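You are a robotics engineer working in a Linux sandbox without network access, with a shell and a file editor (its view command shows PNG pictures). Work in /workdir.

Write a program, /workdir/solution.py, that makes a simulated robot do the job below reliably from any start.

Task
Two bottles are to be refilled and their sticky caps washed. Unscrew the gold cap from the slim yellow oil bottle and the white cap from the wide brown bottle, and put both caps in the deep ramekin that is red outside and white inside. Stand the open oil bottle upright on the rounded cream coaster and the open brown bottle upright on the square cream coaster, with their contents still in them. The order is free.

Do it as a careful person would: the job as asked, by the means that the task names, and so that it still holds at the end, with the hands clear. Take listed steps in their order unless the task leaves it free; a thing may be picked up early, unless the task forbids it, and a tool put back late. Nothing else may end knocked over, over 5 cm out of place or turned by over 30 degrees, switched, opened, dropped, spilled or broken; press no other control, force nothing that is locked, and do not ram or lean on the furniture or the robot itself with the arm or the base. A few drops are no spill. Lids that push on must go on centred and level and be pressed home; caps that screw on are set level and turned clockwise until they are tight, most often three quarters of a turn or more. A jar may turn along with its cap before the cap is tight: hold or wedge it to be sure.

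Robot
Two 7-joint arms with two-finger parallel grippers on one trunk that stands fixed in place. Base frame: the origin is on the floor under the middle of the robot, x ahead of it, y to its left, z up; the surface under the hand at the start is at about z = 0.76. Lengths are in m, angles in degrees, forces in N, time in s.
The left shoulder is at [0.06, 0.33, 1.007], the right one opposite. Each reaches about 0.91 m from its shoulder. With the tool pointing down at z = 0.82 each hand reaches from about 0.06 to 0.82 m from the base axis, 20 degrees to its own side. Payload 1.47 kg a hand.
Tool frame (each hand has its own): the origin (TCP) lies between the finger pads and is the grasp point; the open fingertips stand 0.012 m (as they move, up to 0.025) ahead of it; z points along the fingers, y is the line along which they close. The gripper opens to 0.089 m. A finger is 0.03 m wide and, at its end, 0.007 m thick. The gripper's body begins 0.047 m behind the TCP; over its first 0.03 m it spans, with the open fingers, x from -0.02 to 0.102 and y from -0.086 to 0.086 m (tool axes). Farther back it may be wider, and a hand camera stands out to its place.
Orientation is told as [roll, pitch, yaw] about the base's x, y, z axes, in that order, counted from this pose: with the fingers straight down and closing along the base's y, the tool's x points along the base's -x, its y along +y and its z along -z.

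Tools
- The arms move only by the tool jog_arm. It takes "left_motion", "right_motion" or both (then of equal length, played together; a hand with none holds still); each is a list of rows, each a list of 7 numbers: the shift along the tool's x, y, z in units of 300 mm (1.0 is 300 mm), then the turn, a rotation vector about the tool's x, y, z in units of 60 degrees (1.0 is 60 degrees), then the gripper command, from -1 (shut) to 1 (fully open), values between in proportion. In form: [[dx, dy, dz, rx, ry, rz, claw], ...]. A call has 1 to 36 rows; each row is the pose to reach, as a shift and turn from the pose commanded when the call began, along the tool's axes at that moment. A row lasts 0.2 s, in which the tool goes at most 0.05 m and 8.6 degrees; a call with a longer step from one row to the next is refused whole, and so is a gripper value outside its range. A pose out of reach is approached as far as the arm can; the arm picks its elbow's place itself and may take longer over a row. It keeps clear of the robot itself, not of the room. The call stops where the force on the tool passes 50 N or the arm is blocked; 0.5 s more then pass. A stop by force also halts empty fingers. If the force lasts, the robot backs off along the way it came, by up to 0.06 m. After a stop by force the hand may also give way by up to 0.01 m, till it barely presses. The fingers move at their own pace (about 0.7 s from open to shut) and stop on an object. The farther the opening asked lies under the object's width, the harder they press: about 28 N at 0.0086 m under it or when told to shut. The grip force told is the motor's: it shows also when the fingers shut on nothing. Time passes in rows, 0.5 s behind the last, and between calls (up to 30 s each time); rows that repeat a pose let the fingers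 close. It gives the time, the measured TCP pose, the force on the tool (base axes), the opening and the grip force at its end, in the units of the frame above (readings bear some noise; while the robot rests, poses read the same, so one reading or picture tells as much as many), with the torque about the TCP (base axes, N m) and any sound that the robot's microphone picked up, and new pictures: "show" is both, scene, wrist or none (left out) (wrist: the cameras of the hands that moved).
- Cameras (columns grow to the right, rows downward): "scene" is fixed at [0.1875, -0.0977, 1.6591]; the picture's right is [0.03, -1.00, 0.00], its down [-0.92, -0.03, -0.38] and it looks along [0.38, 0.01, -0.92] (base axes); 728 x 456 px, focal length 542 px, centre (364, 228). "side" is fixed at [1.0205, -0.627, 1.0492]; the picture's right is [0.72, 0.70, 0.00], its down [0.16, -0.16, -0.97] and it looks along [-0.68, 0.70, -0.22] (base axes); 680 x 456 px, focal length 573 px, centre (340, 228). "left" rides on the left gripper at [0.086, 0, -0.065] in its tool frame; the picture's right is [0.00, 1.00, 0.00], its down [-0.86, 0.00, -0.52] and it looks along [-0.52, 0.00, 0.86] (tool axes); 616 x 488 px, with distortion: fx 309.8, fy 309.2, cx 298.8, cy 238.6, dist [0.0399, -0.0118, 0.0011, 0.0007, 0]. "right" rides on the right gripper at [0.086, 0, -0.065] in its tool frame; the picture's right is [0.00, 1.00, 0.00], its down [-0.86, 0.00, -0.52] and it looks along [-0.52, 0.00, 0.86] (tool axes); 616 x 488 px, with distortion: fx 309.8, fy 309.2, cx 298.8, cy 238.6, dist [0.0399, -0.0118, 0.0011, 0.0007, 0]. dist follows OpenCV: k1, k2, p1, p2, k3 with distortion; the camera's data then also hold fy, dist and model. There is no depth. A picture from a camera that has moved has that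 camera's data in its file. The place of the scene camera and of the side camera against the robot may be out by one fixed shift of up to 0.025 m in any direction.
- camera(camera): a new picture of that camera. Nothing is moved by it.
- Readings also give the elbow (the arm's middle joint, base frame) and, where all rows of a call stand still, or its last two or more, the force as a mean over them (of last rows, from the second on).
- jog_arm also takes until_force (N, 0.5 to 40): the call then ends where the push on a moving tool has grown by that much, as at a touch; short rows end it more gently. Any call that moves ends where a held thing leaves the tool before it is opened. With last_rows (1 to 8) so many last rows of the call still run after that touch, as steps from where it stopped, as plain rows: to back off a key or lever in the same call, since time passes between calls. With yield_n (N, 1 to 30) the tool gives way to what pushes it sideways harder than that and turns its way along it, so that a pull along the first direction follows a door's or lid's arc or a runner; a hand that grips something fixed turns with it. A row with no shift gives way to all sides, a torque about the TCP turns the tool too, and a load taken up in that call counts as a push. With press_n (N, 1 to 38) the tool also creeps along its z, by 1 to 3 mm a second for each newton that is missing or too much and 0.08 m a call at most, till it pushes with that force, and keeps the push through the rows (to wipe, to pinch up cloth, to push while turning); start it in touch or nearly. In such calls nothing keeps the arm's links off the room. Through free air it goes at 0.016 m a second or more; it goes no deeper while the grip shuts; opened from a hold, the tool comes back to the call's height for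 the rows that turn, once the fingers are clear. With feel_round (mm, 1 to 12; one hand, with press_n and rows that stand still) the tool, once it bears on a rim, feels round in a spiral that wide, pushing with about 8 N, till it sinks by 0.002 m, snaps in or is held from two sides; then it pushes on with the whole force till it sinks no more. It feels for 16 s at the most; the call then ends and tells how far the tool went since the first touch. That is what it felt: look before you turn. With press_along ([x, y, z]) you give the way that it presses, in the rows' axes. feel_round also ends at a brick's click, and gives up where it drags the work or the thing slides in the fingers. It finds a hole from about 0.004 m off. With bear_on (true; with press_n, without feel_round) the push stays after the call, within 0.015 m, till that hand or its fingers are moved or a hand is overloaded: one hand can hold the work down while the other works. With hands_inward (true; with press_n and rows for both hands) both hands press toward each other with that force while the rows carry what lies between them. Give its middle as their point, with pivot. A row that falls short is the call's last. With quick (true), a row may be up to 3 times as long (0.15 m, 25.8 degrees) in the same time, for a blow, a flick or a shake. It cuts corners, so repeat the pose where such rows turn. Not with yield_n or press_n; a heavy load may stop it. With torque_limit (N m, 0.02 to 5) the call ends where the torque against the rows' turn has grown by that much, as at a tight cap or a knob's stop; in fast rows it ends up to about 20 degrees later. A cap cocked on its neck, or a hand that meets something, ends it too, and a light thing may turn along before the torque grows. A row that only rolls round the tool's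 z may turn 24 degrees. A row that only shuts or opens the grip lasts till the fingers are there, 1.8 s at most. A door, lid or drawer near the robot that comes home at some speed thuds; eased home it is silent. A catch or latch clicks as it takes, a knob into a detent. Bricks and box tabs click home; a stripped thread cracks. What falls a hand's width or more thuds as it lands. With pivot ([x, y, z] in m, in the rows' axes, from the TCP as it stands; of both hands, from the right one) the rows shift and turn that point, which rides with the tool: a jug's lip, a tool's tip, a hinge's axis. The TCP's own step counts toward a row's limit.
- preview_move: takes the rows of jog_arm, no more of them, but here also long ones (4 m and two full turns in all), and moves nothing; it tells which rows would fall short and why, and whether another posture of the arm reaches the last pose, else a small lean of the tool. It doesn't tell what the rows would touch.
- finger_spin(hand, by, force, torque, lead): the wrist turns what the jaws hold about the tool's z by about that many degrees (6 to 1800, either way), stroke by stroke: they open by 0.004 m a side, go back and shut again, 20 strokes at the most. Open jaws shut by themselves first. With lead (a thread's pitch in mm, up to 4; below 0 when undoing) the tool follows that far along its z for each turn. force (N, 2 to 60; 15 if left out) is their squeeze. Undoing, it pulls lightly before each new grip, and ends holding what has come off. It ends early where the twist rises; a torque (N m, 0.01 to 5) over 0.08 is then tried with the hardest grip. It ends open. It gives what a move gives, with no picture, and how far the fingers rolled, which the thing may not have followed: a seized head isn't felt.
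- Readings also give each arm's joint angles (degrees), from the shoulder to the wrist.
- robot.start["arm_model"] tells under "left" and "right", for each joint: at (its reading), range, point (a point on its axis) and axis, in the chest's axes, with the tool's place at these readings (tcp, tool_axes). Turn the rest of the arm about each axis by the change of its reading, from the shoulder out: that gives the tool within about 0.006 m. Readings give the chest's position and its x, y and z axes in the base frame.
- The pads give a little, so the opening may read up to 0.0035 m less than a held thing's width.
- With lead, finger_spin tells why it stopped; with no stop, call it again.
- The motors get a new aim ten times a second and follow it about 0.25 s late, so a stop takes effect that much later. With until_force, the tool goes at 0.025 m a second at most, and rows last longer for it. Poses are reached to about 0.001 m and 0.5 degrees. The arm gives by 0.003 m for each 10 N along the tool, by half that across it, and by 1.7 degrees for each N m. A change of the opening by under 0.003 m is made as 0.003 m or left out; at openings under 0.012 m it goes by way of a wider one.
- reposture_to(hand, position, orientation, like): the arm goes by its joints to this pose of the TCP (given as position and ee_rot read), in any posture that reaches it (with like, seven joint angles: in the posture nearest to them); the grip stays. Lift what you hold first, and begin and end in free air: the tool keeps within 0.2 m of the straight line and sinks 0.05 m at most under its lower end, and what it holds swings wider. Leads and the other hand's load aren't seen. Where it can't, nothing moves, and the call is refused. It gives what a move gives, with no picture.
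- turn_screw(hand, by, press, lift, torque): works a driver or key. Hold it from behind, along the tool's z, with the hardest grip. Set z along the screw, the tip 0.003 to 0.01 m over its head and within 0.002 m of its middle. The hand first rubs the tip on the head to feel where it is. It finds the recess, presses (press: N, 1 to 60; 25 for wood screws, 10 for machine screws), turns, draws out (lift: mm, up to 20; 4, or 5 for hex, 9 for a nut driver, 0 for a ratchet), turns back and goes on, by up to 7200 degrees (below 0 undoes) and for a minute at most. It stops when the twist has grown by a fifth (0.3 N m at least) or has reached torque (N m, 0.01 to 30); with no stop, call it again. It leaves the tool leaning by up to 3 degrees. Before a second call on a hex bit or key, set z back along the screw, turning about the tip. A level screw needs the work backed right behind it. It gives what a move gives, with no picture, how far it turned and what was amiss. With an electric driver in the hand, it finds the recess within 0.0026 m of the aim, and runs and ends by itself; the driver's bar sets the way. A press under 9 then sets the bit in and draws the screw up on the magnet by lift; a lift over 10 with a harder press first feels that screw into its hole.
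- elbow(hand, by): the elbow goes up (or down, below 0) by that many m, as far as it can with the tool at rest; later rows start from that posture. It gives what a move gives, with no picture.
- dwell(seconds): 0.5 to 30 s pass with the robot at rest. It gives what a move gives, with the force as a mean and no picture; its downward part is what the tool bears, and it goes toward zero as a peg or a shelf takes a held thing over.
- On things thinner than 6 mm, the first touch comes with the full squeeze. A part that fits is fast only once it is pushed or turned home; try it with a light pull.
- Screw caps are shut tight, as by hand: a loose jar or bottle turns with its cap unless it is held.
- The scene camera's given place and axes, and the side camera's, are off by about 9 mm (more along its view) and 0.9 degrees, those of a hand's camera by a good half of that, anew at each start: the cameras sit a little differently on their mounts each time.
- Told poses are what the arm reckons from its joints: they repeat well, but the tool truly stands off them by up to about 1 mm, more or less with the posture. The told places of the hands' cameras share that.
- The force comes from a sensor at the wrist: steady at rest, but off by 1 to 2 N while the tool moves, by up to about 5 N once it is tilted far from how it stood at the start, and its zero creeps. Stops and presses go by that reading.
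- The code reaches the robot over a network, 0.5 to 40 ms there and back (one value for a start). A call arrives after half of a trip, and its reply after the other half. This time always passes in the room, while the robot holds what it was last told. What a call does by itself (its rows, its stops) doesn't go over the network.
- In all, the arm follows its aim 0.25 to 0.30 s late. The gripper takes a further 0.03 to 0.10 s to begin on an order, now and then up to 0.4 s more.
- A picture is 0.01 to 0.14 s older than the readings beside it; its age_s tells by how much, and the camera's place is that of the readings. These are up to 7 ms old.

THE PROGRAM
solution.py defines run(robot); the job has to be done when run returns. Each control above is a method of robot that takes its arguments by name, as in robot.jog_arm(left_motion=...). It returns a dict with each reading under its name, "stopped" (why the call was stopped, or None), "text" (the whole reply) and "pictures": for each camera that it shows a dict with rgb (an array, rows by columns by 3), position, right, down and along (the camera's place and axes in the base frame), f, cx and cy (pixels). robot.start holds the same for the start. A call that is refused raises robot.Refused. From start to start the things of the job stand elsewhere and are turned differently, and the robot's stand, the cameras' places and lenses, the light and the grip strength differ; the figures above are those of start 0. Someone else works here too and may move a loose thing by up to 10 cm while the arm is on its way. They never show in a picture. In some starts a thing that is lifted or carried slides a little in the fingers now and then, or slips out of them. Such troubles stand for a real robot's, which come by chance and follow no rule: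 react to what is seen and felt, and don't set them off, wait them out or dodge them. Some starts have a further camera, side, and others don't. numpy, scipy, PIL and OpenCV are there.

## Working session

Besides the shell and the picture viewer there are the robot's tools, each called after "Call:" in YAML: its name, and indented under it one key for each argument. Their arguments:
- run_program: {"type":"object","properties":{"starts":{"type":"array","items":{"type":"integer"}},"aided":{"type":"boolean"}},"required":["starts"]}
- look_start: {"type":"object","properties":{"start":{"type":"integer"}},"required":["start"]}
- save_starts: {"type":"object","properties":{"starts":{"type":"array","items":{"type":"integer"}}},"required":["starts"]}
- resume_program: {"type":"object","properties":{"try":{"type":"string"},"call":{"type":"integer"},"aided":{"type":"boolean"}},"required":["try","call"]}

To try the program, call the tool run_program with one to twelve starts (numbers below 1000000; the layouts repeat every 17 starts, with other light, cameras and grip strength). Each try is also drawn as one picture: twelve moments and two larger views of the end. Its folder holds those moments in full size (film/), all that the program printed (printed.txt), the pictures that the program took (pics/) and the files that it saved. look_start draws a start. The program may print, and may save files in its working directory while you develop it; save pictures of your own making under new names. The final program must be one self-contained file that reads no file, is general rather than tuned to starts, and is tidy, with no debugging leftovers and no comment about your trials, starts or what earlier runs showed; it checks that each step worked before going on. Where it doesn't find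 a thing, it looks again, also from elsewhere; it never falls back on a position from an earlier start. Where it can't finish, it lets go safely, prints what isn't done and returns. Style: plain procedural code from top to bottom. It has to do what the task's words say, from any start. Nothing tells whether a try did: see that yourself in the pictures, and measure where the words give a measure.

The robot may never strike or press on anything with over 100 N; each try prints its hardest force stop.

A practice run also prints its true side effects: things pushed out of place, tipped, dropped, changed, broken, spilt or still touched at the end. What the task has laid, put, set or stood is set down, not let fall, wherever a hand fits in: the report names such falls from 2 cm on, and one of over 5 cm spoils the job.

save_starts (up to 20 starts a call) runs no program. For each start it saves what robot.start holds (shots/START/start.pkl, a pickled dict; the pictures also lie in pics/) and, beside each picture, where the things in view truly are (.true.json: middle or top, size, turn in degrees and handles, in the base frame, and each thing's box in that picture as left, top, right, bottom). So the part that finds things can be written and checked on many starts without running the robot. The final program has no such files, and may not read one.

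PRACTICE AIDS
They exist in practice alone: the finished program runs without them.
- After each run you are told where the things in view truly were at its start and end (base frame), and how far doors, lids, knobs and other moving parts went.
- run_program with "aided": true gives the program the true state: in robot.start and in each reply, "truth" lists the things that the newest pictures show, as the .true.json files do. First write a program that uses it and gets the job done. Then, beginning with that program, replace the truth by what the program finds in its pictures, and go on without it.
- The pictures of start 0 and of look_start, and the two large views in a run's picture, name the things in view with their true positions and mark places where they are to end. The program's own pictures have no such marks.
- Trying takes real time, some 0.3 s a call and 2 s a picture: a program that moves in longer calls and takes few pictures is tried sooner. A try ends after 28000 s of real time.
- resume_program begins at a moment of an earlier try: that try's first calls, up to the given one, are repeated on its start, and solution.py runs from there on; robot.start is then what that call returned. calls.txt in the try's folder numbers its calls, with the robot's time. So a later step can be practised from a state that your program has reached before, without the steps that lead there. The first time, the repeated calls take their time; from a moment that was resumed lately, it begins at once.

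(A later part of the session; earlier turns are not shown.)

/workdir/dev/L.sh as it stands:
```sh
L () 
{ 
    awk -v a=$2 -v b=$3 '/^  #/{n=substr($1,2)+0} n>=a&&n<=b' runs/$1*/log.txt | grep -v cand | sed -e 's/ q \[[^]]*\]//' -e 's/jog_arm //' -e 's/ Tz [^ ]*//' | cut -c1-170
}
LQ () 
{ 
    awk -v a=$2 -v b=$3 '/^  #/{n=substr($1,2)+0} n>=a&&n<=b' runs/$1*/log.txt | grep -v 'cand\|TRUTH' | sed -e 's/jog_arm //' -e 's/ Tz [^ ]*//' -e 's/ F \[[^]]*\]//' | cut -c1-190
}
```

Call:
run_program:
  starts: [51,52,53,54]
  aided: true

```text
start 51: the program ran to its end; ended at 360 s after 190 calls; force stops 0; side effects: none; picture: runs/015_start51/film.png
truly, at the start (base frame, m): oil bottle middle [0.621, 0.071, 0.816], turned -26.0 degrees; lid middle [0.621, 0.071, 0.868], turned -26.0 degrees; ramekin middle [0.494, -0.141, 0.783], turned -24.0 degrees; vitamin bottle middle [0.722, 0.059, 0.823], turned -96.0 degrees; lid middle [0.722, 0.059, 0.88], turned -96.0 degrees; round clay coaster middle [0.69, -0.223, 0.764], turned -30.0 degrees; square clay coaster middle [0.473, -0.269, 0.764], turned 164.0 degrees; used paper towel middle [0.394, 0.247, 0.765], its own corners [[0.346, 0.277, 0.763], [0.392, 0.19, 0.765], [0.442, 0.216, 0.763], [0.397, 0.304, 0.764]], 100% lying open; used paper towel middle [0.384, 0.271, 0.77], its own corners [[0.34, 0.333, 0.769], [0.402, 0.195, 0.768], [0.429, 0.209, 0.771], [0.367, 0.347, 0.771]], 90% lying open; wheel speed dial middle [0.462, 0.331, 0.799], turned to 0.0 degrees (shut 0.0, open 180.0); clear plastic film middle [0.438, 0.051, 0.773], its own corners [[0.354, 0.121, 0.76], [0.341, 0.001, 0.76], [0.522, -0.019, 0.76], [0.536, 0.098, 0.76]], 99% lying open; wheel head middle [0.458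, 0.396, 0.841], turned -90.0 degrees; cardboard box middle [0.476, 0.336, 0.801], turned -71.0 degrees; clay mould tube middle [0.571, 0.245, 0.784], turned -90.0 degrees; clear parts tray middle [0.436, 0.045, 0.769], turned -90.0 degrees; vase shaping guide middle [0.416, 0.317, 0.767], turned -90.0 degrees
truly, at the end (base frame, m): oil bottle middle [0.688, -0.225, 0.824], turned -52.0 degrees; lid middle [0.494, -0.141, 0.795], turned -42.0 degrees; ramekin middle [0.494, -0.141, 0.783], turned -24.0 degrees; vitamin bottle middle [0.473, -0.268, 0.831], turned -117.0 degrees; lid middle [0.493, -0.141, 0.777], turned -132.0 degrees; round clay coaster middle [0.69, -0.223, 0.764], turned -30.0 degrees; square clay coaster middle [0.473, -0.269, 0.764], turned 164.0 degrees; wheel head middle [0.458, 0.396, 0.841], turned -90.0 degrees; vitamin tablet middle [0.457, -0.259, 0.774], turned -111.0 degrees; vitamin tablet middle [0.458, -0.272, 0.774], turned -111.0 degrees; splash pan middle [0.458, 0.396, 0.827], turned -79.0 degrees; vitamin tablet middle [0.474, -0.268, 0.774], turned -111.0 degrees; vitamin tablet middle [0.473, -0.282, 0.774], turned -111.0 degrees; vitamin tablet middle [0.488, -0.276, 0.774], turned -111.0 degrees; mini pottery wheel middle [0.458, 0.396, 0.796], turned -79.0 degrees; wheel speed dial middle [0.462, 0.331, 0.799], turned to 0.0 degrees (shut 0.0, open 180.0)
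truly, parts that move: wheel speed dial turns from 0 (shut) to 180 (open) degrees: 0 at the start, 0 to 0 on the way, 0 at the end; power station handle turns from 0 (shut) to 90 (open) degrees: 80 at the start, 80 to 80 on the way, 80 at the end; tea light carton lid turns from 0 (shut) to 170 (open) degrees: -0 at the start, -0 to -0 on the way, -0 at the end

start 52: the program ran to its end; ended at 394 s after 217 calls; force stops 0; side effects: none; picture: runs/015_start52/film.png
truly, at the start (base frame, m): oil bottle middle [0.579, 0.08, 0.816], turned -102.0 degrees; lid middle [0.579, 0.08, 0.868], turned -102.0 degrees; ramekin middle [0.55, -0.055, 0.783], turned -70.0 degrees; vitamin bottle middle [0.672, 0.059, 0.823], turned -96.0 degrees; lid middle [0.672, 0.059, 0.88], turned -96.0 degrees; round clay coaster middle [0.405, -0.075, 0.764], turned -80.0 degrees; square clay coaster middle [0.742, -0.216, 0.764], turned 54.0 degrees; wheel head middle [0.408, 0.396, 0.841], turned -90.0 degrees; wheel speed dial middle [0.412, 0.331, 0.799], turned to 0.0 degrees (shut 0.0, open 180.0); used paper towel middle [0.334, 0.271, 0.77], its own corners [[0.29, 0.333, 0.769], [0.352, 0.195, 0.768], [0.379, 0.209, 0.771], [0.317, 0.347, 0.771]], 90% lying open; used paper towel middle [0.344, 0.247, 0.765], its own corners [[0.296, 0.277, 0.763], [0.342, 0.19, 0.765], [0.392, 0.216, 0.763], [0.347, 0.304, 0.764]], 100% lying open; splash pan middle [0.408, 0.396, 0.827], turned -79.0 degrees; cardboard box middle [0.426, 0.336, 0.801], turned -71.0 degrees; vase shaping guide middle [0.366, 0.317, 0.767], turned -90.0 degrees; bowl shaping guide middle [0.381, 0.331, 0.767], turned -90.0 degrees; clear plastic film middle [0.388, 0.051, 0.773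], its own corners [[0.304, 0.121, 0.76], [0.291, 0.001, 0.76], [0.472, -0.019, 0.76], [0.486, 0.098, 0.76]], 99% lying open
truly, at the end (base frame, m): oil bottle middle [0.406, -0.073, 0.824], turned -104.0 degrees; lid middle [0.549, -0.055, 0.795], turned -173.0 degrees; ramekin middle [0.549, -0.055, 0.783], turned -71.0 degrees; vitamin bottle middle [0.742, -0.217, 0.831], turned -119.0 degrees; lid middle [0.548, -0.055, 0.777], turned -158.0 degrees; round clay coaster middle [0.405, -0.075, 0.764], turned -80.0 degrees; square clay coaster middle [0.742, -0.216, 0.764], turned 54.0 degrees; wheel head middle [0.408, 0.396, 0.841], turned -90.0 degrees; splash pan middle [0.408, 0.396, 0.827], turned -79.0 degrees; mini pottery wheel middle [0.408, 0.396, 0.796], turned -79.0 degrees; power station handle middle [0.493, 0.67, 0.964], turned to 80.0 degrees (shut 0.0, open 90.0); wheel speed dial middle [0.412, 0.331, 0.799], turned to 0.0 degrees (shut 0.0, open 180.0); orange paint pot middle [0.439, 0.685, 0.917], turned -90.0 degrees; small paintbrush middle [0.463, 0.671, 0.91], turned 3.0 degrees; clay lump middle [0.571, 0.423, 0.86]; cardboard box middle [0.426, 0.336, 0.801], turned -71.0 degrees
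truly, parts that move: wheel speed dial turns from 0 (shut) to 180 (open) degrees: 0 at the start, 0 to 0 on the way, 0 at the end; power station handle turns from 0 (shut) to 90 (open) degrees: 80 at the start, 80 to 80 on the way, 80 at the end; tea light carton lid turns from 0 (shut) to 170 (open) degrees: -0 at the start, -0 to -0 on the way, -0 at the end

start 53: the program ran to its end; ended at 385 s after 212 calls; force stops 0; side effects: none; picture: runs/015_start53/film.png
truly, at the start (base frame, m): oil bottle middle [0.566, 0.084, 0.816], turned -26.0 degrees; lid middle [0.566, 0.084, 0.868], turned -26.0 degrees; ramekin middle [0.329, -0.117, 0.783], turned 74.0 degrees; vitamin bottle middle [0.689, -0.153, 0.823], turned -168.0 degrees; lid middle [0.689, -0.153, 0.88], turned -168.0 degrees; round clay coaster middle [0.443, -0.339, 0.764], turned -137.0 degrees; square clay coaster middle [0.728, -0.272, 0.764], turned -5.0 degrees; clear plastic film middle [0.388, 0.051, 0.773], its own corners [[0.304, 0.121, 0.76], [0.291, 0.001, 0.76], [0.472, -0.019, 0.76], [0.486, 0.098, 0.76]], 99% lying open; clay mould tube middle [0.521, 0.245, 0.784], turned -90.0 degrees; clear parts tray middle [0.386, 0.045, 0.769], turned -90.0 degrees; instruction leaflet middle [0.377, 0.039, 0.76], its own corners [[0.288, 0.097, 0.76], [0.308, -0.041, 0.76], [0.466, -0.018, 0.76], [0.446, 0.12, 0.76]], 100% lying open; torn foil strip middle [0.594, 0.312, 0.832], turned -90.0 degrees; used paper towel middle [0.344, 0.247, 0.765], its own corners [[0.296, 0.277, 0.763], [0.342, 0.19, 0.765], [0.392, 0.216, 0.763], [0.347, 0.304, 0.764]], 100% lying open; wheel speed dial middle [0.412, 0.331, 0.799], turned to 0.0 degrees (shut 0.0, open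 180.0); clay press middle [0.538, 0.271, 0.788], turned -71.0 degrees; used paper towel middle [0.334, 0.271, 0.77], its own corners [[0.29, 0.333, 0.769], [0.352, 0.195, 0.768], [0.379, 0.209, 0.771], [0.317, 0.347, 0.771]], 90% lying open
truly, at the end (base frame, m): oil bottle middle [0.444, -0.338, 0.824], turned -68.0 degrees; lid middle [0.326, -0.118, 0.795], turned -42.0 degrees; ramekin middle [0.328, -0.117, 0.783], turned 74.0 degrees; vitamin bottle middle [0.729, -0.272, 0.831], turned -179.0 degrees; lid middle [0.328, -0.115, 0.777], turned -171.0 degrees; round clay coaster middle [0.443, -0.339, 0.764], turned -137.0 degrees; square clay coaster middle [0.728, -0.272, 0.764], turned -5.0 degrees; wheel head middle [0.408, 0.396, 0.841], turned -90.0 degrees; splash pan middle [0.408, 0.396, 0.827], turned -79.0 degrees; mini pottery wheel middle [0.408, 0.396, 0.796], turned -79.0 degrees; wheel speed dial middle [0.412, 0.331, 0.799], turned to 0.0 degrees (shut 0.0, open 180.0); clay lump middle [0.571, 0.423, 0.86]; cardboard box middle [0.426, 0.336, 0.801], turned -71.0 degrees; clay comb middle [0.34, 0.394, 0.764], turned -90.0 degrees; bowl shaping guide middle [0.381, 0.331, 0.767], turned -90.0 degrees; vase shaping guide middle [0.366, 0.317, 0.767], turned -90.0 degrees
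truly, parts that move: wheel speed dial turns from 0 (shut) to 180 (open) degrees: 0 at the start, 0 to 0 on the way, 0 at the end; tea light carton lid turns from 0 (shut) to 170 (open) degrees: -0 at the start, -0 to -0 on the way, -0 at the end

start 54: the program ran to its end; ended at 392 s after 220 calls; force stops 0; side effects: none; picture: runs/015_start54/film.png
truly, at the start (base frame, m): oil bottle middle [0.64, 0.12, 0.816], turned -90.0 degrees; lid middle [0.64, 0.12, 0.868], turned -90.0 degrees; ramekin middle [0.65, 0.007, 0.783], turned -14.0 degrees; vitamin bottle middle [0.772, 0.059, 0.823], turned -96.0 degrees; lid middle [0.772, 0.059, 0.88], turned -96.0 degrees; round clay coaster middle [0.767, -0.168, 0.764], turned 88.0 degrees; square clay coaster middle [0.724, -0.274, 0.764], turned -42.0 degrees; used paper towel middle [0.444, 0.247, 0.765], its own corners [[0.396, 0.277, 0.763], [0.442, 0.19, 0.765], [0.492, 0.216, 0.763], [0.447, 0.304, 0.764]], 100% lying open; used paper towel middle [0.434, 0.271, 0.77], its own corners [[0.39, 0.333, 0.769], [0.452, 0.195, 0.768], [0.479, 0.209, 0.771], [0.417, 0.347, 0.771]], 90% lying open; wheel speed dial middle [0.512, 0.331, 0.799], turned to 0.0 degrees (shut 0.0, open 180.0); wheel head middle [0.508, 0.396, 0.841], turned -90.0 degrees; clear plastic film middle [0.488, 0.051, 0.773], its own corners [[0.404, 0.121, 0.76], [0.391, 0.001, 0.76], [0.572, -0.019, 0.76], [0.586, 0.098, 0.76]], 99% lying open; vase shaping guide middle [0.466, 0.317, 0.767], turned -90.0 degrees; cardboard box middle [0.526, 0.336, 0.801], turned -71.0 degrees; splash pan middle [0.508, 0.396, 0.827], turned -79.0 degrees; bowl shaping guide middle [0.481, 0.331, 0.767], turned -90.0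 degrees
truly, at the end (base frame, m): oil bottle middle [0.768, -0.168, 0.824], turned -116.0 degrees; lid middle [0.649, 0.007, 0.795], turned -149.0 degrees; ramekin middle [0.65, 0.007, 0.783], turned -14.0 degrees; vitamin bottle middle [0.724, -0.277, 0.831], turned -120.0 degrees; lid middle [0.648, 0.006, 0.777], turned -146.0 degrees; round clay coaster middle [0.767, -0.168, 0.764], turned 88.0 degrees; square clay coaster middle [0.724, -0.274, 0.764], turned -42.0 degrees; wheel head middle [0.508, 0.396, 0.841], turned -90.0 degrees; splash pan middle [0.508, 0.396, 0.827], turned -79.0 degrees; smeared foil scrap middle [0.391, 0.379, 0.764], its own corners [[0.369, 0.407, 0.763], [0.375, 0.347, 0.763], [0.413, 0.351, 0.763], [0.407, 0.411, 0.763]], 100% lying open; mini pottery wheel middle [0.508, 0.396, 0.796], turned -79.0 degrees; clay comb middle [0.44, 0.394, 0.764], turned -90.0 degrees; wheel speed dial middle [0.512, 0.331, 0.799], turned to 0.0 degrees (shut 0.0, open 180.0); bowl shaping guide middle [0.481, 0.331, 0.767], turned -90.0 degrees; vase shaping guide middle [0.466, 0.317, 0.767], turned -90.0 degrees; orange paint pot middle [0.539, 0.685, 0.917], turned -90.0 degrees
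truly, parts that move: wheel speed dial turns from 0 (shut) to 180 (open) degrees: 0 at the start, 0 to 0 on the way, 0 at the end; tea light carton lid turns from 0 (shut) to 170 (open) degrees: -0 at the start, -0 to -0 on the way, -0 at the end
```

```bash
cd /workdir && python3 dev/brief.py 015
```

```text
== runs/015_start51 move_b#18 no:squar#30 steady#36 unscre#42 put_in#76 
   #85 MOVED white cap [0.493, -0.141, 0.787] -> [0.493, -0.141, 0.777] tilt 0
 move_b#96 no:round#108 steady#113 unscre#119 put_in#153 no:squar#185 no:round#185
== runs/015_start52 move_b#18 steady#30 unscre#36 put_in#70 
   #79 MOVED white cap [0.549, -0.055, 0.788] -> [0.548, -0.055, 0.777] tilt 0
 move_b#90 no:squar#102 move_b#109 steady#121 unscre#127 put_in#161 move_b#181 no:round#193 no:squar#212 no:round#212
== runs/015_start53 move_b#18 steady#30 unscre#36 put_in#70 [roomiest_roll 30#70] 
   #79 MOVED white cap [0.328, -0.116, 0.787] -> [0.328, -0.115, 0.777] tilt 0
 move_b#90 no:squar#102 move_b#109 
   #114 STOP stopped in row 4 (right hand): the held thing left the tool; the commanded pose is now the measured one
 [carry_to False#114] [carry_to_coaster False#114] move_b#118 no:round#130 steady#135 unscre#141 put_in#175 [roomiest_roll 30#175] no:squar#207 no:round#207
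== runs/015_start54 move_b#18 steady#31 unscre#37 put_in#71 
   #80 MOVED white cap [0.649, 0.006, 0.788] -> [0.648, 0.006, 0.777] tilt 0
 move_b#91 no:squar#103 move_b#110 steady#123 unscre#129 put_in#163 move_b#183 no:round#196 no:squar#215 no:round#215
```

View /workdir/runs/015_start51/film.png

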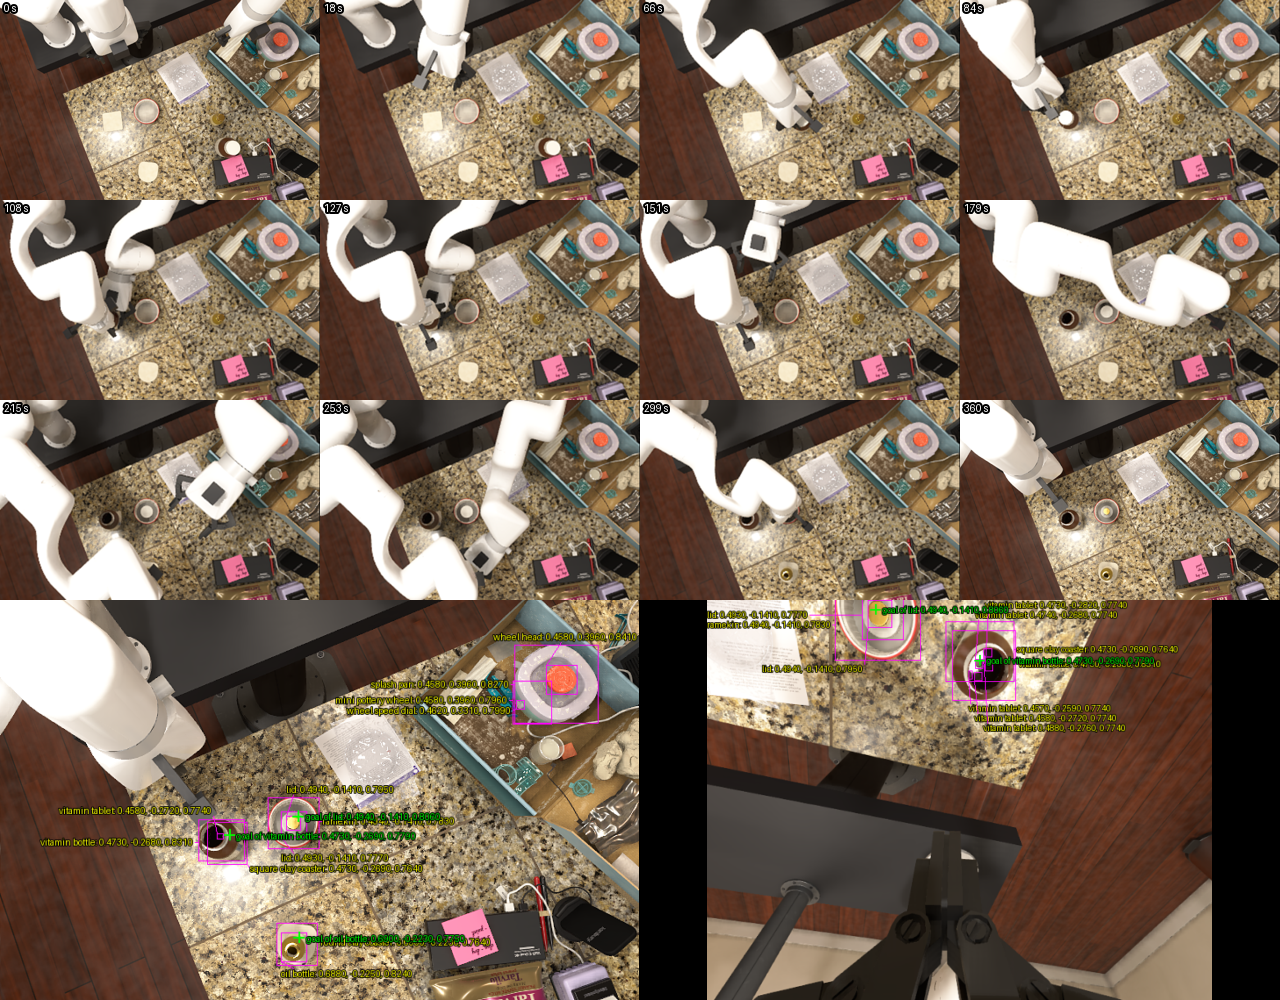

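```bash
cd /workdir && . dev/L.sh; L 015_start53 109 124
```

```text
  #109 camera right
    find oil bottle 1 True [0.5664, 0.0847] err [0.4 0.7]
< locate [0.5664, 0.0847]
> plan_station oil bottle
    route [0.4438, -0.3388] ([0.4438, -0.3388], 0.008) [0.4438, -0.3388]
< plan_station ([0.4438, -0.3388], (-35.15, [66.8714, -3.5515, 4.9264, 120.3615, -75.285, 32.1084, -86.5466]))
> move_bottle oil bottle [0.4438, -0.3388]
> pick_up oil bottle 0
  #110 t=196.3 right [0.5673, 0.0853, 0.9508] [-0.2, -0.2, -140.7] w 0.0508 0.0 F [-0.2, 0.1, 0.4]   
  #111 camera right
    find oil bottle 1 True [0.5668, 0.084] err [0.8 0. ]
  #112 t=200.1 right [0.5677, 0.0847, 0.8851] [-0.1, -0.2, -140.6] w 0.0508 0.0 F [-0.2, 0.1, -0.2] {'until_force': 4}  
  #113 t=201.7 right [0.5677, 0.0847, 0.885] [-0.1, -0.2, -140.6] w 0.0236 27.6 F [-0.3, 0.3, 0.0]   
< pick_up True
> carry_to_coaster
> carry_to [0.3538, -0.3367]
    route [0.5672, 0.0846] ([0.4605, -0.126], 0.008) [0.3538, -0.3367]
  #114 t=203.0 right [0.568, 0.0849, 0.9118] [-0.1, -0.1, -140.6] w 0.0 14.7 F [-0.3, 0.2, 0.2]  STOP stopped in row 4 (right hand): the held thing left the tool; the com
< carry_to False
< carry_to_coaster False
  #115 t=204.6 right [0.5679, 0.0849, 0.9121] [-0.1, -0.2, -140.6] w 0.0524 0.0 F [-0.3, 0.1, 0.1]   
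  #116 t=205.8 right [0.568, 0.0847, 0.9692] [-0.2, -0.2, -140.6] w 0.0524 0.0 F [-0.5, -0.2, -0.1]   
< move_bottle None
> locate oil bottle
  #117 t=206.8 right [0.5456, 0.0665, 0.9547] [-0.1, -0.1, -140.6] w 0.0524 0.1 F [-0.2, 0.3, 0.1]   
  #118 camera right
    find oil bottle 1 True [0.5687, 0.0843] err [0.7 0.3]
< locate [0.5687, 0.0843]
> plan_station oil bottle
    route [0.4438, -0.3388] ([0.4438, -0.3388], 0.008) [0.4438, -0.3388]
< plan_station ([0.4438, -0.3388], (-35.15, [66.8714, -3.5515, 4.9264, 120.3615, -75.285, 32.1084, -86.5466]))
> move_bottle oil bottle [0.4438, -0.3388]
> pick_up oil bottle 0
  #119 t=208.6 right [0.5685, 0.0839, 0.9502] [-0.2, -0.3, -140.6] w 0.0524 0.1 F [-0.3, 0.6, -0.1]   
  #120 camera right
    find oil bottle 1 True [0.5688, 0.084] err [0.8 0. ]
  #121 t=212.4 right [0.569, 0.0833, 0.8845] [-0.1, -0.2, -140.6] w 0.0524 0.0 F [-0.2, -0.1, 0.2] {'until_force': 4}  
  #122 t=214.0 right [0.5682, 0.0842, 0.8848] [-0.2, -0.2, -141.1] w 0.0236 28.4 F [-0.4, 0.2, 0.0]   
< pick_up True
> carry_to_coaster
> carry_to [0.3538, -0.3367]
    route [0.5676, 0.0843] ([0.4607, -0.1262], 0.008) [0.3538, -0.3367]
  #123 t=215.5 right [0.5673, 0.0849, 0.9107] [-0.1, -0.3, -141.1] w 0.0236 28.3 F [-0.2, 0.3, -1.6]   
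      TRUTH oil bottle [0.568, 0.084, 0.817] -> [0.567, 0.085, 0.842] tilt 0
      TRUTH gold cap [0.568, 0.084, 0.869] -> [0.567, 0.085, 0.894] tilt 0
  #124 t=218.9 right [0.4609, -0.1264, 0.9098] [0.0, -0.1, -153.0] w 0.0236 28.0 F [-0.7, 0.2, -1.6]   
      TRUTH oil bottle [0.567, 0.085, 0.842] -> [0.461, -0.127, 0.842] tilt 0
      TRUTH gold cap [0.567, 0.085, 0.894] -> [0.46, -0.126, 0.894] tilt 0
```

Call:
run_program:
  starts: [55,56,57,58,59,60,61]
  aided: true

```text
start 55: the program ran to its end; ended at 392 s after 205 calls; force stops 0; side effects: none; picture: runs/016_start55/film.png
truly, at the start (base frame, m): oil bottle middle [0.609, 0.128, 0.816], turned 25.0 degrees; lid middle [0.609, 0.128, 0.868], turned 25.0 degrees; ramekin middle [0.618, -0.007, 0.783], turned -74.0 degrees; vitamin bottle middle [0.722, 0.109, 0.823], turned -96.0 degrees; lid middle [0.722, 0.109, 0.88], turned -96.0 degrees; round clay coaster middle [0.74, -0.135, 0.764], turned -86.0 degrees; square clay coaster middle [0.574, -0.304, 0.764], turned -6.0 degrees; used paper towel middle [0.394, 0.297, 0.765], its own corners [[0.346, 0.327, 0.763], [0.392, 0.24, 0.765], [0.442, 0.266, 0.763], [0.397, 0.354, 0.764]], 100% lying open; used paper towel middle [0.385, 0.321, 0.77], its own corners [[0.34, 0.383, 0.769], [0.402, 0.245, 0.768], [0.429, 0.259, 0.771], [0.367, 0.397, 0.771]], 90% lying open; wheel speed dial middle [0.462, 0.381, 0.799], turned to 0.0 degrees (shut 0.0, open 180.0); wheel head middle [0.458, 0.446, 0.841], turned -90.0 degrees; clear plastic film middle [0.438, 0.101, 0.773], its own corners [[0.354, 0.171, 0.76], [0.341, 0.051, 0.76], [0.522, 0.031, 0.76], [0.536, 0.148, 0.76]], 99% lying open; cardboard box middle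 [0.476, 0.386, 0.801], turned -71.0 degrees; vase shaping guide middle [0.416, 0.367, 0.767], turned -90.0 degrees; clear parts tray middle [0.436, 0.095, 0.769], turned -90.0 degrees; splash pan middle [0.458, 0.446, 0.827], turned -79.0 degrees
truly, at the end (base frame, m): oil bottle middle [0.74, -0.139, 0.824], turned 0.0 degrees; lid middle [0.618, -0.011, 0.795], turned 0.0 degrees; ramekin middle [0.619, -0.008, 0.783], turned -74.0 degrees; vitamin bottle middle [0.576, -0.303, 0.831], turned -126.0 degrees; lid middle [0.618, -0.009, 0.777], turned -99.0 degrees; round clay coaster middle [0.74, -0.135, 0.764], turned -86.0 degrees; square clay coaster middle [0.574, -0.304, 0.764], turned -6.0 degrees; wheel head middle [0.458, 0.446, 0.841], turned -90.0 degrees; splash pan middle [0.458, 0.446, 0.827], turned -79.0 degrees; wheel speed dial middle [0.462, 0.381, 0.799], turned to 0.0 degrees (shut 0.0, open 180.0); mini pottery wheel middle [0.458, 0.446, 0.796], turned -79.0 degrees; smeared foil scrap middle [0.341, 0.429, 0.764], its own corners [[0.319, 0.457, 0.763], [0.325, 0.397, 0.763], [0.363, 0.401, 0.763], [0.357, 0.461, 0.763]], 100% lying open; clay comb middle [0.39, 0.444, 0.764], turned -90.0 degrees; cardboard box middle [0.476, 0.386, 0.801], turned -71.0 degrees; vase shaping guide middle [0.416, 0.367, 0.767], turned -90.0 degrees; used paper towel middle [0.385, 0.321, 0.77], its own corners [[0.34, 0.383, 0.769], [0.402, 0.245, 0.768], [0.429, 0.259, 0.771], [0.367, 0.397, 0.771]], 90% lying open
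truly, parts that move: wheel speed dial turns from 0 (shut) to 180 (open) degrees: 0 at the start, 0 to 0 on the way, 0 at the end; tea light carton lid turns from 0 (shut) to 170 (open) degrees: -0 at the start, -0 to -0 on the way, -0 at the end

start 56: the program ran to its end; ended at 485 s after 255 calls; force stops 0; side effects: none; picture: runs/016_start56/film.png
truly, at the start (base frame, m): oil bottle middle [0.582, 0.002, 0.816], turned 165.0 degrees; lid middle [0.582, 0.002, 0.868], turned 165.0 degrees; ramekin middle [0.615, -0.225, 0.783], turned 55.0 degrees; vitamin bottle middle [0.671, 0.022, 0.823], turned 166.0 degrees; lid middle [0.671, 0.022, 0.88], turned 166.0 degrees; round clay coaster middle [0.455, -0.193, 0.764], turned 128.0 degrees; square clay coaster middle [0.756, -0.277, 0.764], turned -135.0 degrees; wheel speed dial middle [0.462, 0.281, 0.799], turned to 0.0 degrees (shut 0.0, open 180.0); used paper towel middle [0.394, 0.197, 0.765], its own corners [[0.346, 0.227, 0.763], [0.392, 0.14, 0.765], [0.442, 0.166, 0.763], [0.397, 0.254, 0.764]], 100% lying open; used paper towel middle [0.384, 0.221, 0.77], its own corners [[0.34, 0.283, 0.769], [0.402, 0.145, 0.768], [0.429, 0.159, 0.771], [0.367, 0.297, 0.771]], 90% lying open; clay mould tube middle [0.571, 0.195, 0.784], turned -90.0 degrees; wheel head middle [0.458, 0.346, 0.841], turned -90.0 degrees; clear plastic film middle [0.438, 0.001, 0.773], its own corners [[0.354, 0.071, 0.76], [0.341, -0.049, 0.76], [0.522, -0.069, 0.76], [0.536, 0.048, 0.76]], 99% lying open; cardboard box middle [0.476, 0.286, 0.801], turned -71.0 degrees; clear parts tray middle [0.436, -0.005, 0.769], turned -90.0 degrees; splash pan middle [0.458, 0.346, 0.827], turned -79.0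 degrees
truly, at the end (base frame, m): oil bottle middle [0.456, -0.192, 0.824], turned 152.0 degrees; lid middle [0.613, -0.225, 0.795], turned 51.0 degrees; ramekin middle [0.614, -0.226, 0.783], turned 55.0 degrees; vitamin bottle middle [0.757, -0.277, 0.831], turned 141.0 degrees; lid middle [0.613, -0.226, 0.777], turned -175.0 degrees; round clay coaster middle [0.455, -0.193, 0.764], turned 128.0 degrees; square clay coaster middle [0.756, -0.277, 0.764], turned -135.0 degrees; wheel head middle [0.458, 0.346, 0.841], turned -90.0 degrees; splash pan middle [0.458, 0.346, 0.827], turned -79.0 degrees; power station handle middle [0.543, 0.62, 0.964], turned to 80.0 degrees (shut 0.0, open 90.0); small paintbrush middle [0.513, 0.621, 0.91], turned 3.0 degrees; mini pottery wheel middle [0.458, 0.346, 0.796], turned -79.0 degrees; blue paint pot middle [0.521, 0.645, 0.917], turned -90.0 degrees; smeared foil scrap middle [0.341, 0.329, 0.764], its own corners [[0.319, 0.357, 0.763], [0.325, 0.297, 0.763], [0.363, 0.301, 0.763], [0.357, 0.361, 0.763]], 100% lying open; clay comb middle [0.39, 0.344, 0.764], turned -90.0 degrees; pottery wheel cord middle [0.458, 0.51, 0.786]
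truly, parts that move: wheel speed dial turns from 0 (shut) to 180 (open) degrees: 0 at the start, 0 to 0 on the way, 0 at the end; power station handle turns from 0 (shut) to 90 (open) degrees: 80 at the start, 80 to 80 on the way, 80 at the end; tea light carton lid turns from 0 (shut) to 170 (open) degrees: -0 at the start, -0 to -0 on the way, -0 at the end
Trouble: the left hand did not get to [ 0.39 -0.27  0.96]: too far

start 57: the program ran to its end; ended at 405 s after 219 calls; force stops 0; side effects: none; picture: runs/016_start57/film.png
truly, at the start (base frame, m): oil bottle middle [0.51, 0.058, 0.816], turned 5.0 degrees; lid middle [0.51, 0.058, 0.868], turned 5.0 degrees; ramekin middle [0.579, -0.103, 0.783], turned -4.0 degrees; vitamin bottle middle [0.672, 0.009, 0.823], turned -96.0 degrees; lid middle [0.672, 0.009, 0.88], turned -96.0 degrees; round clay coaster middle [0.337, -0.202, 0.764], turned -43.0 degrees; square clay coaster middle [0.747, -0.287, 0.764], turned -159.0 degrees; clear plastic film middle [0.388, 0.001, 0.773], its own corners [[0.304, 0.071, 0.76], [0.291, -0.049, 0.76], [0.472, -0.069, 0.76], [0.486, 0.048, 0.76]], 99% lying open; clear parts tray middle [0.386, -0.005, 0.769], turned -90.0 degrees; instruction leaflet middle [0.377, -0.011, 0.76], its own corners [[0.288, 0.047, 0.76], [0.308, -0.091, 0.76], [0.466, -0.068, 0.76], [0.446, 0.07, 0.76]], 100% lying open; wheel head middle [0.408, 0.346, 0.841], turned -90.0 degrees; wheel speed dial middle [0.412, 0.281, 0.799], turned to 0.0 degrees (shut 0.0, open 180.0); splash pan middle [0.408, 0.346, 0.827], turned -79.0 degrees; used paper towel middle [0.334, 0.221, 0.77], its own corners [[0.29, 0.283, 0.769], [0.352, 0.145, 0.768], [0.379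, 0.159, 0.771], [0.317, 0.297, 0.771]], 90% lying open; used paper towel middle [0.344, 0.197, 0.765], its own corners [[0.296, 0.227, 0.763], [0.342, 0.14, 0.765], [0.392, 0.166, 0.763], [0.347, 0.254, 0.764]], 100% lying open; cardboard box middle [0.426, 0.286, 0.801], turned -71.0 degrees
truly, at the end (base frame, m): oil bottle middle [0.336, -0.2, 0.824], turned -12.0 degrees; lid middle [0.58, -0.099, 0.795], turned -37.0 degrees; ramekin middle [0.58, -0.102, 0.783], turned -5.0 degrees; vitamin bottle middle [0.748, -0.287, 0.831], turned -122.0 degrees; lid middle [0.578, -0.1, 0.777], turned 146.0 degrees; round clay coaster middle [0.337, -0.202, 0.764], turned -43.0 degrees; square clay coaster middle [0.747, -0.287, 0.764], turned -159.0 degrees; wheel head middle [0.408, 0.346, 0.841], turned -90.0 degrees; splash pan middle [0.408, 0.346, 0.827], turned -79.0 degrees; mini pottery wheel middle [0.408, 0.346, 0.796], turned -79.0 degrees; pottery wheel cord middle [0.408, 0.51, 0.786]; clay lump middle [0.571, 0.373, 0.86]; wheel speed dial middle [0.412, 0.281, 0.799], turned to 0.0 degrees (shut 0.0, open 180.0); clay comb middle [0.34, 0.344, 0.764], turned -90.0 degrees; splash hood middle [0.633, 0.453, 0.905], turned -71.0 degrees; smeared foil scrap middle [0.291, 0.329, 0.764], its own corners [[0.269, 0.357, 0.763], [0.275, 0.297, 0.763], [0.313, 0.301, 0.763], [0.307, 0.361, 0.763]], 100% lying open
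truly, parts that move: wheel speed dial turns from 0 (shut) to 180 (open) degrees: 0 at the start, 0 to 0 on the way, 0 at the end; tea light carton lid turns from 0 (shut) to 170 (open) degrees: -0 at the start, -0 to -0 on the way, -0 at the end

start 58: the program ran to its end; ended at 379 s after 203 calls; force stops 0; side effects: none; picture: runs/016_start58/film.png
truly, at the start (base frame, m): oil bottle middle [0.663, 0.096, 0.816], turned -174.0 degrees; lid middle [0.663, 0.096, 0.868], turned -174.0 degrees; ramekin middle [0.779, -0.107, 0.783], turned 43.0 degrees; vitamin bottle middle [0.636, 0.003, 0.823], turned -57.0 degrees; lid middle [0.636, 0.003, 0.88], turned -57.0 degrees; round clay coaster middle [0.457, -0.352, 0.764], turned -174.0 degrees; square clay coaster middle [0.737, -0.298, 0.764], turned 180.0 degrees; clear plastic film middle [0.488, 0.051, 0.773], its own corners [[0.404, 0.121, 0.76], [0.391, 0.001, 0.76], [0.572, -0.019, 0.76], [0.586, 0.098, 0.76]], 99% lying open; clear parts tray middle [0.486, 0.045, 0.769], turned -90.0 degrees; instruction leaflet middle [0.477, 0.039, 0.76], its own corners [[0.388, 0.097, 0.76], [0.408, -0.041, 0.76], [0.566, -0.018, 0.76], [0.546, 0.12, 0.76]], 100% lying open; used paper towel middle [0.444, 0.247, 0.765], its own corners [[0.396, 0.277, 0.763], [0.442, 0.19, 0.765], [0.492, 0.216, 0.763], [0.447, 0.304, 0.764]], 100% lying open; used paper towel middle [0.434, 0.271, 0.77], its own corners [[0.39, 0.333, 0.769], [0.452, 0.195, 0.768], [0.479, 0.209, 0.771], [0.417, 0.347, 0.771]], 90% lying open; wheel speed dial middle [0.512, 0.331, 0.799], turned to 0.0 degrees (shut 0.0, open 180.0); wheel head middle [0.508, 0.396, 0.841], turned -90.0 degrees; vase shaping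 guide middle [0.466, 0.317, 0.767], turned -90.0 degrees; cardboard box middle [0.526, 0.336, 0.801], turned -71.0 degrees
truly, at the end (base frame, m): oil bottle middle [0.45, -0.353, 0.824], turned 147.0 degrees; lid middle [0.777, -0.108, 0.795], turned 170.0 degrees; ramekin middle [0.776, -0.109, 0.783], turned 44.0 degrees; vitamin bottle middle [0.736, -0.299, 0.831], turned -85.0 degrees; lid middle [0.781, -0.108, 0.777], turned -129.0 degrees; round clay coaster middle [0.457, -0.352, 0.764], turned -174.0 degrees; square clay coaster middle [0.737, -0.298, 0.764], turned 180.0 degrees; wheel head middle [0.508, 0.396, 0.841], turned -90.0 degrees; splash pan middle [0.508, 0.396, 0.827], turned -79.0 degrees; smeared foil scrap middle [0.391, 0.379, 0.764], its own corners [[0.369, 0.407, 0.763], [0.375, 0.347, 0.763], [0.413, 0.351, 0.763], [0.407, 0.411, 0.763]], 100% lying open; mini pottery wheel middle [0.508, 0.396, 0.796], turned -79.0 degrees; clay comb middle [0.44, 0.394, 0.764], turned -90.0 degrees; wheel speed dial middle [0.512, 0.331, 0.799], turned to 0.0 degrees (shut 0.0, open 180.0); bowl shaping guide middle [0.481, 0.331, 0.767], turned -90.0 degrees; vase shaping guide middle [0.466, 0.317, 0.767], turned -90.0 degrees; used paper towel middle [0.434, 0.271, 0.77], its own corners [[0.39, 0.333, 0.769], [0.452, 0.195, 0.768], [0.479, 0.209, 0.771], [0.417, 0.347, 0.771]], 90% lying open
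truly, parts that move: wheel speed dial turns from 0 (shut) to 180 (open) degrees: 0 at the start, 0 to 0 on the way, 0 at the end; tea light carton lid turns from 0 (shut) to 170 (open) degrees: -0 at the start, -0 to -0 on the way, -0 at the end

start 59: the program ran to its end; ended at 392 s after 217 calls; force stops 0; side effects: none; picture: runs/016_start59/film.png
truly, at the start (base frame, m): oil bottle middle [0.544, 0.096, 0.816], turned -1.0 degrees; lid middle [0.544, 0.096, 0.868], turned -1.0 degrees; ramekin middle [0.444, -0.118, 0.783], turned -116.0 degrees; vitamin bottle middle [0.672, 0.059, 0.823], turned -96.0 degrees; lid middle [0.672, 0.059, 0.88], turned -96.0 degrees; round clay coaster middle [0.319, -0.272, 0.764], turned 76.0 degrees; square clay coaster middle [0.769, -0.3, 0.764], turned 41.0 degrees; clear plastic film middle [0.388, 0.051, 0.773], its own corners [[0.304, 0.121, 0.76], [0.291, 0.001, 0.76], [0.472, -0.019, 0.76], [0.486, 0.098, 0.76]], 99% lying open; clear parts tray middle [0.386, 0.045, 0.769], turned -90.0 degrees; instruction leaflet middle [0.377, 0.039, 0.76], its own corners [[0.288, 0.097, 0.76], [0.308, -0.041, 0.76], [0.466, -0.018, 0.76], [0.446, 0.12, 0.76]], 100% lying open; used paper towel middle [0.344, 0.247, 0.765], its own corners [[0.296, 0.277, 0.763], [0.342, 0.19, 0.765], [0.392, 0.216, 0.763], [0.347, 0.304, 0.764]], 100% lying open; used paper towel middle [0.334, 0.271, 0.77], its own corners [[0.29, 0.333, 0.769], [0.352, 0.195, 0.768], [0.379, 0.209, 0.771], [0.317, 0.347, 0.771]], 90% lying open; wheel speed dial middle [0.412, 0.331, 0.799], turned to 0.0 degrees (shut 0.0, open 180.0); clay mould tube middle [0.521, 0.245, 0.784], turned -90.0 degrees; wheel head middle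 [0.408, 0.396, 0.841], turned -90.0 degrees; cardboard box middle [0.426, 0.336, 0.801], turned -71.0 degrees
truly, at the end (base frame, m): oil bottle middle [0.318, -0.272, 0.824], turned -28.0 degrees; lid middle [0.445, -0.12, 0.795], turned -13.0 degrees; ramekin middle [0.445, -0.12, 0.783], turned -116.0 degrees; vitamin bottle middle [0.771, -0.301, 0.831], turned -126.0 degrees; lid middle [0.446, -0.12, 0.777], turned -152.0 degrees; round clay coaster middle [0.319, -0.272, 0.764], turned 76.0 degrees; square clay coaster middle [0.769, -0.3, 0.764], turned 41.0 degrees; wheel head middle [0.408, 0.396, 0.841], turned -90.0 degrees; splash pan middle [0.408, 0.396, 0.827], turned -79.0 degrees; mini pottery wheel middle [0.408, 0.396, 0.796], turned -79.0 degrees; power station handle middle [0.493, 0.67, 0.964], turned to 80.0 degrees (shut 0.0, open 90.0); wheel speed dial middle [0.412, 0.331, 0.799], turned to 0.0 degrees (shut 0.0, open 180.0); orange paint pot middle [0.439, 0.685, 0.917], turned -90.0 degrees; small paintbrush middle [0.463, 0.671, 0.91], turned 3.0 degrees; clay lump middle [0.571, 0.423, 0.86]; cardboard box middle [0.426, 0.336, 0.801], turned -71.0 degrees
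truly, parts that move: wheel speed dial turns from 0 (shut) to 180 (open) degrees: 0 at the start, 0 to 0 on the way, 0 at the end; power station handle turns from 0 (shut) to 90 (open) degrees: 80 at the start, 80 to 80 on the way, 80 at the end; tea light carton lid turns from 0 (shut) to 170 (open) degrees: -0 at the start, -0 to -0 on the way, -0 at the end

start 60: the program ran to its end; ended at 380 s after 205 calls; force stops 0; side effects: none; picture: runs/016_start60/film.png
truly, at the start (base frame, m): oil bottle middle [0.593, 0.088, 0.816], turned 78.0 degrees; lid middle [0.593, 0.088, 0.868], turned 78.0 degrees; ramekin middle [0.662, -0.053, 0.783], turned 76.0 degrees; vitamin bottle middle [0.722, 0.059, 0.823], turned -96.0 degrees; lid middle [0.722, 0.059, 0.88], turned -96.0 degrees; round clay coaster middle [0.496, -0.085, 0.764], turned 110.0 degrees; square clay coaster middle [0.696, -0.244, 0.764], turned -130.0 degrees; clear plastic film middle [0.438, 0.051, 0.773], its own corners [[0.354, 0.121, 0.76], [0.341, 0.001, 0.76], [0.522, -0.019, 0.76], [0.536, 0.098, 0.76]], 99% lying open; clear parts tray middle [0.436, 0.045, 0.769], turned -90.0 degrees; instruction leaflet middle [0.427, 0.039, 0.76], its own corners [[0.338, 0.097, 0.76], [0.358, -0.041, 0.76], [0.516, -0.018, 0.76], [0.496, 0.12, 0.76]], 100% lying open; used paper towel middle [0.394, 0.247, 0.765], its own corners [[0.346, 0.277, 0.763], [0.392, 0.19, 0.765], [0.442, 0.216, 0.763], [0.397, 0.304, 0.764]], 100% lying open; used paper towel middle [0.384, 0.271, 0.77], its own corners [[0.34, 0.333, 0.769], [0.402, 0.195, 0.768], [0.429, 0.209, 0.771], [0.367, 0.347, 0.771]], 90% lying open; wheel speed dial middle [0.462, 0.331, 0.799], turned to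 0.0 degrees (shut 0.0, open 180.0); wheel head middle [0.458, 0.396, 0.841], turned -90.0 degrees; vase shaping guide middle [0.416, 0.317, 0.767], turned -90.0 degrees; cardboard box middle [0.476, 0.336, 0.801], turned -71.0 degrees
truly, at the end (base frame, m): oil bottle middle [0.498, -0.083, 0.824], turned 70.0 degrees; lid middle [0.664, -0.056, 0.795], turned 18.0 degrees; ramekin middle [0.663, -0.055, 0.783], turned 76.0 degrees; vitamin bottle middle [0.695, -0.248, 0.831], turned -121.0 degrees; lid middle [0.663, -0.056, 0.777], turned -158.0 degrees; round clay coaster middle [0.496, -0.085, 0.764], turned 110.0 degrees; square clay coaster middle [0.696, -0.244, 0.764], turned -130.0 degrees; wheel head middle [0.458, 0.396, 0.841], turned -90.0 degrees; splash pan middle [0.458, 0.396, 0.827], turned -79.0 degrees; mini pottery wheel middle [0.458, 0.396, 0.796], turned -79.0 degrees; wheel speed dial middle [0.462, 0.331, 0.799], turned to 0.0 degrees (shut 0.0, open 180.0); smeared foil scrap middle [0.341, 0.379, 0.764], its own corners [[0.319, 0.407, 0.763], [0.325, 0.347, 0.763], [0.363, 0.351, 0.763], [0.357, 0.411, 0.763]], 100% lying open; clay comb middle [0.39, 0.394, 0.764], turned -90.0 degrees; power station handle middle [0.543, 0.67, 0.964], turned to 80.0 degrees (shut 0.0, open 90.0); orange paint pot middle [0.489, 0.685, 0.917], turned -90.0 degrees; cardboard box middle [0.476, 0.336, 0.801], turned -71.0 degrees
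truly, parts that move: wheel speed dial turns from 0 (shut) to 180 (open) degrees: 0 at the start, 0 to 0 on the way, 0 at the end; power station handle turns from 0 (shut) to 90 (open) degrees: 80 at the start, 80 to 80 on the way, 80 at the end; tea light carton lid turns from 0 (shut) to 170 (open) degrees: -0 at the start, -0 to -0 on the way, -0 at the end

start 61: the program ran to its end; ended at 397 s after 215 calls; force stops 0; side effects: none; picture: runs/016_start61/film.png
truly, at the start (base frame, m): oil bottle middle [0.569, 0.055, 0.816], turned -157.0 degrees; lid middle [0.569, 0.055, 0.868], turned -157.0 degrees; ramekin middle [0.607, -0.164, 0.783], turned 96.0 degrees; vitamin bottle middle [0.722, 0.059, 0.823], turned -96.0 degrees; lid middle [0.722, 0.059, 0.88], turned -96.0 degrees; round clay coaster middle [0.425, -0.211, 0.764], turned 50.0 degrees; square clay coaster middle [0.529, -0.355, 0.764], turned -157.0 degrees; used paper towel middle [0.394, 0.247, 0.765], its own corners [[0.346, 0.277, 0.763], [0.392, 0.19, 0.765], [0.442, 0.216, 0.763], [0.397, 0.304, 0.764]], 100% lying open; used paper towel middle [0.384, 0.271, 0.77], its own corners [[0.34, 0.333, 0.769], [0.402, 0.195, 0.768], [0.429, 0.209, 0.771], [0.367, 0.347, 0.771]], 90% lying open; wheel head middle [0.458, 0.396, 0.841], turned -90.0 degrees; wheel speed dial middle [0.462, 0.331, 0.799], turned to 0.0 degrees (shut 0.0, open 180.0); clear plastic film middle [0.438, 0.051, 0.773], its own corners [[0.354, 0.121, 0.76], [0.341, 0.001, 0.76], [0.522, -0.019, 0.76], [0.536, 0.098, 0.76]], 99% lying open; splash pan middle [0.458, 0.396, 0.827], turned -79.0 degrees; clear parts tray middle [0.436, 0.045, 0.769], turned -90.0 degrees; vase shaping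 guide middle [0.416, 0.317, 0.767], turned -90.0 degrees; cardboard box middle [0.476, 0.336, 0.801], turned -71.0 degrees
truly, at the end (base frame, m): oil bottle middle [0.426, -0.211, 0.824], turned -178.0 degrees; lid middle [0.605, -0.163, 0.795], turned -159.0 degrees; ramekin middle [0.607, -0.164, 0.783], turned 96.0 degrees; vitamin bottle middle [0.527, -0.354, 0.831], turned -129.0 degrees; lid middle [0.606, -0.163, 0.777], turned -81.0 degrees; round clay coaster middle [0.425, -0.211, 0.764], turned 50.0 degrees; square clay coaster middle [0.529, -0.355, 0.764], turned -157.0 degrees; wheel head middle [0.458, 0.396, 0.841], turned -90.0 degrees; splash pan middle [0.458, 0.396, 0.827], turned -79.0 degrees; mini pottery wheel middle [0.458, 0.396, 0.796], turned -79.0 degrees; wheel speed dial middle [0.462, 0.331, 0.799], turned to 0.0 degrees (shut 0.0, open 180.0); smeared foil scrap middle [0.341, 0.379, 0.764], its own corners [[0.319, 0.407, 0.763], [0.325, 0.347, 0.763], [0.363, 0.351, 0.763], [0.357, 0.411, 0.763]], 100% lying open; clay comb middle [0.39, 0.394, 0.764], turned -90.0 degrees; power station handle middle [0.543, 0.67, 0.964], turned to 80.0 degrees (shut 0.0, open 90.0); orange paint pot lid middle [0.489, 0.686, 0.927], turned to -0.0 degrees (shut 0.0, open 150.0); orange paint pot middle [0.489, 0.685, 0.917], turned -90.0 degrees
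truly, parts that move: wheel speed dial turns from 0 (shut) to 180 (open) degrees: 0 at the start, 0 to 0 on the way, 0 at the end; power station handle turns from 0 (shut) to 90 (open) degrees: 80 at the start, 80 to 80 on the way, 80 at the end; orange paint pot lid turns from 0 (shut) to 150 (open) degrees: -0 at the start, -0 to -0 on the way, -0 at the end
```

```bash
cd /workdir; python3 dev/brief.py 016; . dev/L.sh; grep -n "Trouble\|let_go_safely" runs/016_start56/log.txt
```

```text
== runs/016_start55 move_b#18 no:squar#30 steady#36 unscre#42 put_in#76 
   #85 MOVED white cap [0.617, -0.009, 0.787] -> [0.617, -0.01, 0.777] tilt 0
 move_b#96 steady#108 unscre#114 put_in#148 move_b#168 no:round#181 no:squar#200 no:round#200
== runs/016_start56 move_b#18 steady#30 unscre#36 put_in#70 [roomiest_roll 90#70] 
   #79 MOVED white cap [0.614, -0.226, 0.788] -> [0.613, -0.226, 0.777] tilt 0
 move_b#90 no:squar#102 move_b#109 steady#121 let_go#124 no:squar#143 [left_undone (the oil bottle is still shut)#145] move_b#147 steady#159 unscre#165 put_in#199 [roomiest_roll -60#199] move_b#219 no:round#231 no:squar#250 no:round#250
== runs/016_start57 move_b#18 steady#31 unscre#37 put_in#71 [roomiest_roll -60#71] 
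   #80 MOVED white cap [0.577, -0.102, 0.786] -> [0.577, -0.101, 0.777] tilt 0
 move_b#91 no:squar#103 move_b#110 steady#123 unscre#129 put_in#163 [roomiest_roll -60#163] move_b#183 no:round#195 no:squar#214 no:round#214
== runs/016_start58 move_b#18 steady#30 unscre#36 put_in#70 
   #79 MOVED white cap [0.779, -0.108, 0.789] -> [0.784, -0.106, 0.777] tilt 0
 move_b#90 no:squar#102 move_b#109 no:round#121 steady#126 unscre#132 put_in#166 no:squar#198 no:round#198
== runs/016_start59 move_b#18 steady#30 unscre#36 put_in#70 
   #79 MOVED white cap [0.445, -0.12, 0.791] -> [0.445, -0.12, 0.777] tilt 0
 move_b#90 no:squar#102 move_b#109 steady#121 unscre#127 put_in#161 move_b#181 no:round#193 no:squar#212 no:round#212
== runs/016_start60 move_b#18 no:squar#30 steady#36 unscre#42 put_in#76 
   #85 MOVED white cap [0.664, -0.055, 0.786] -> [0.664, -0.056, 0.777] tilt 0
 move_b#96 steady#108 unscre#114 put_in#149 move_b#169 no:round#181 no:squar#200 no:round#200
== runs/016_start61 move_b#18 no:squar#30 steady#35 unscre#41 put_in#75 [roomiest_roll 30#75] 
   #84 MOVED white cap [0.606, -0.164, 0.788] -> [0.606, -0.163, 0.777] tilt 0
 move_b#95 steady#107 unscre#113 put_in#147 move_b#167 
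   #173 STOP stopped in row 1 (right hand): the held thing left the tool; the commanded pose is now the measured one
 [carry_to False#173] [carry_to_coaster False#173] move_b#179 no:round#191 no:squar#210 no:round#210
286:> let_go_safely
292:< let_go_safely None
```

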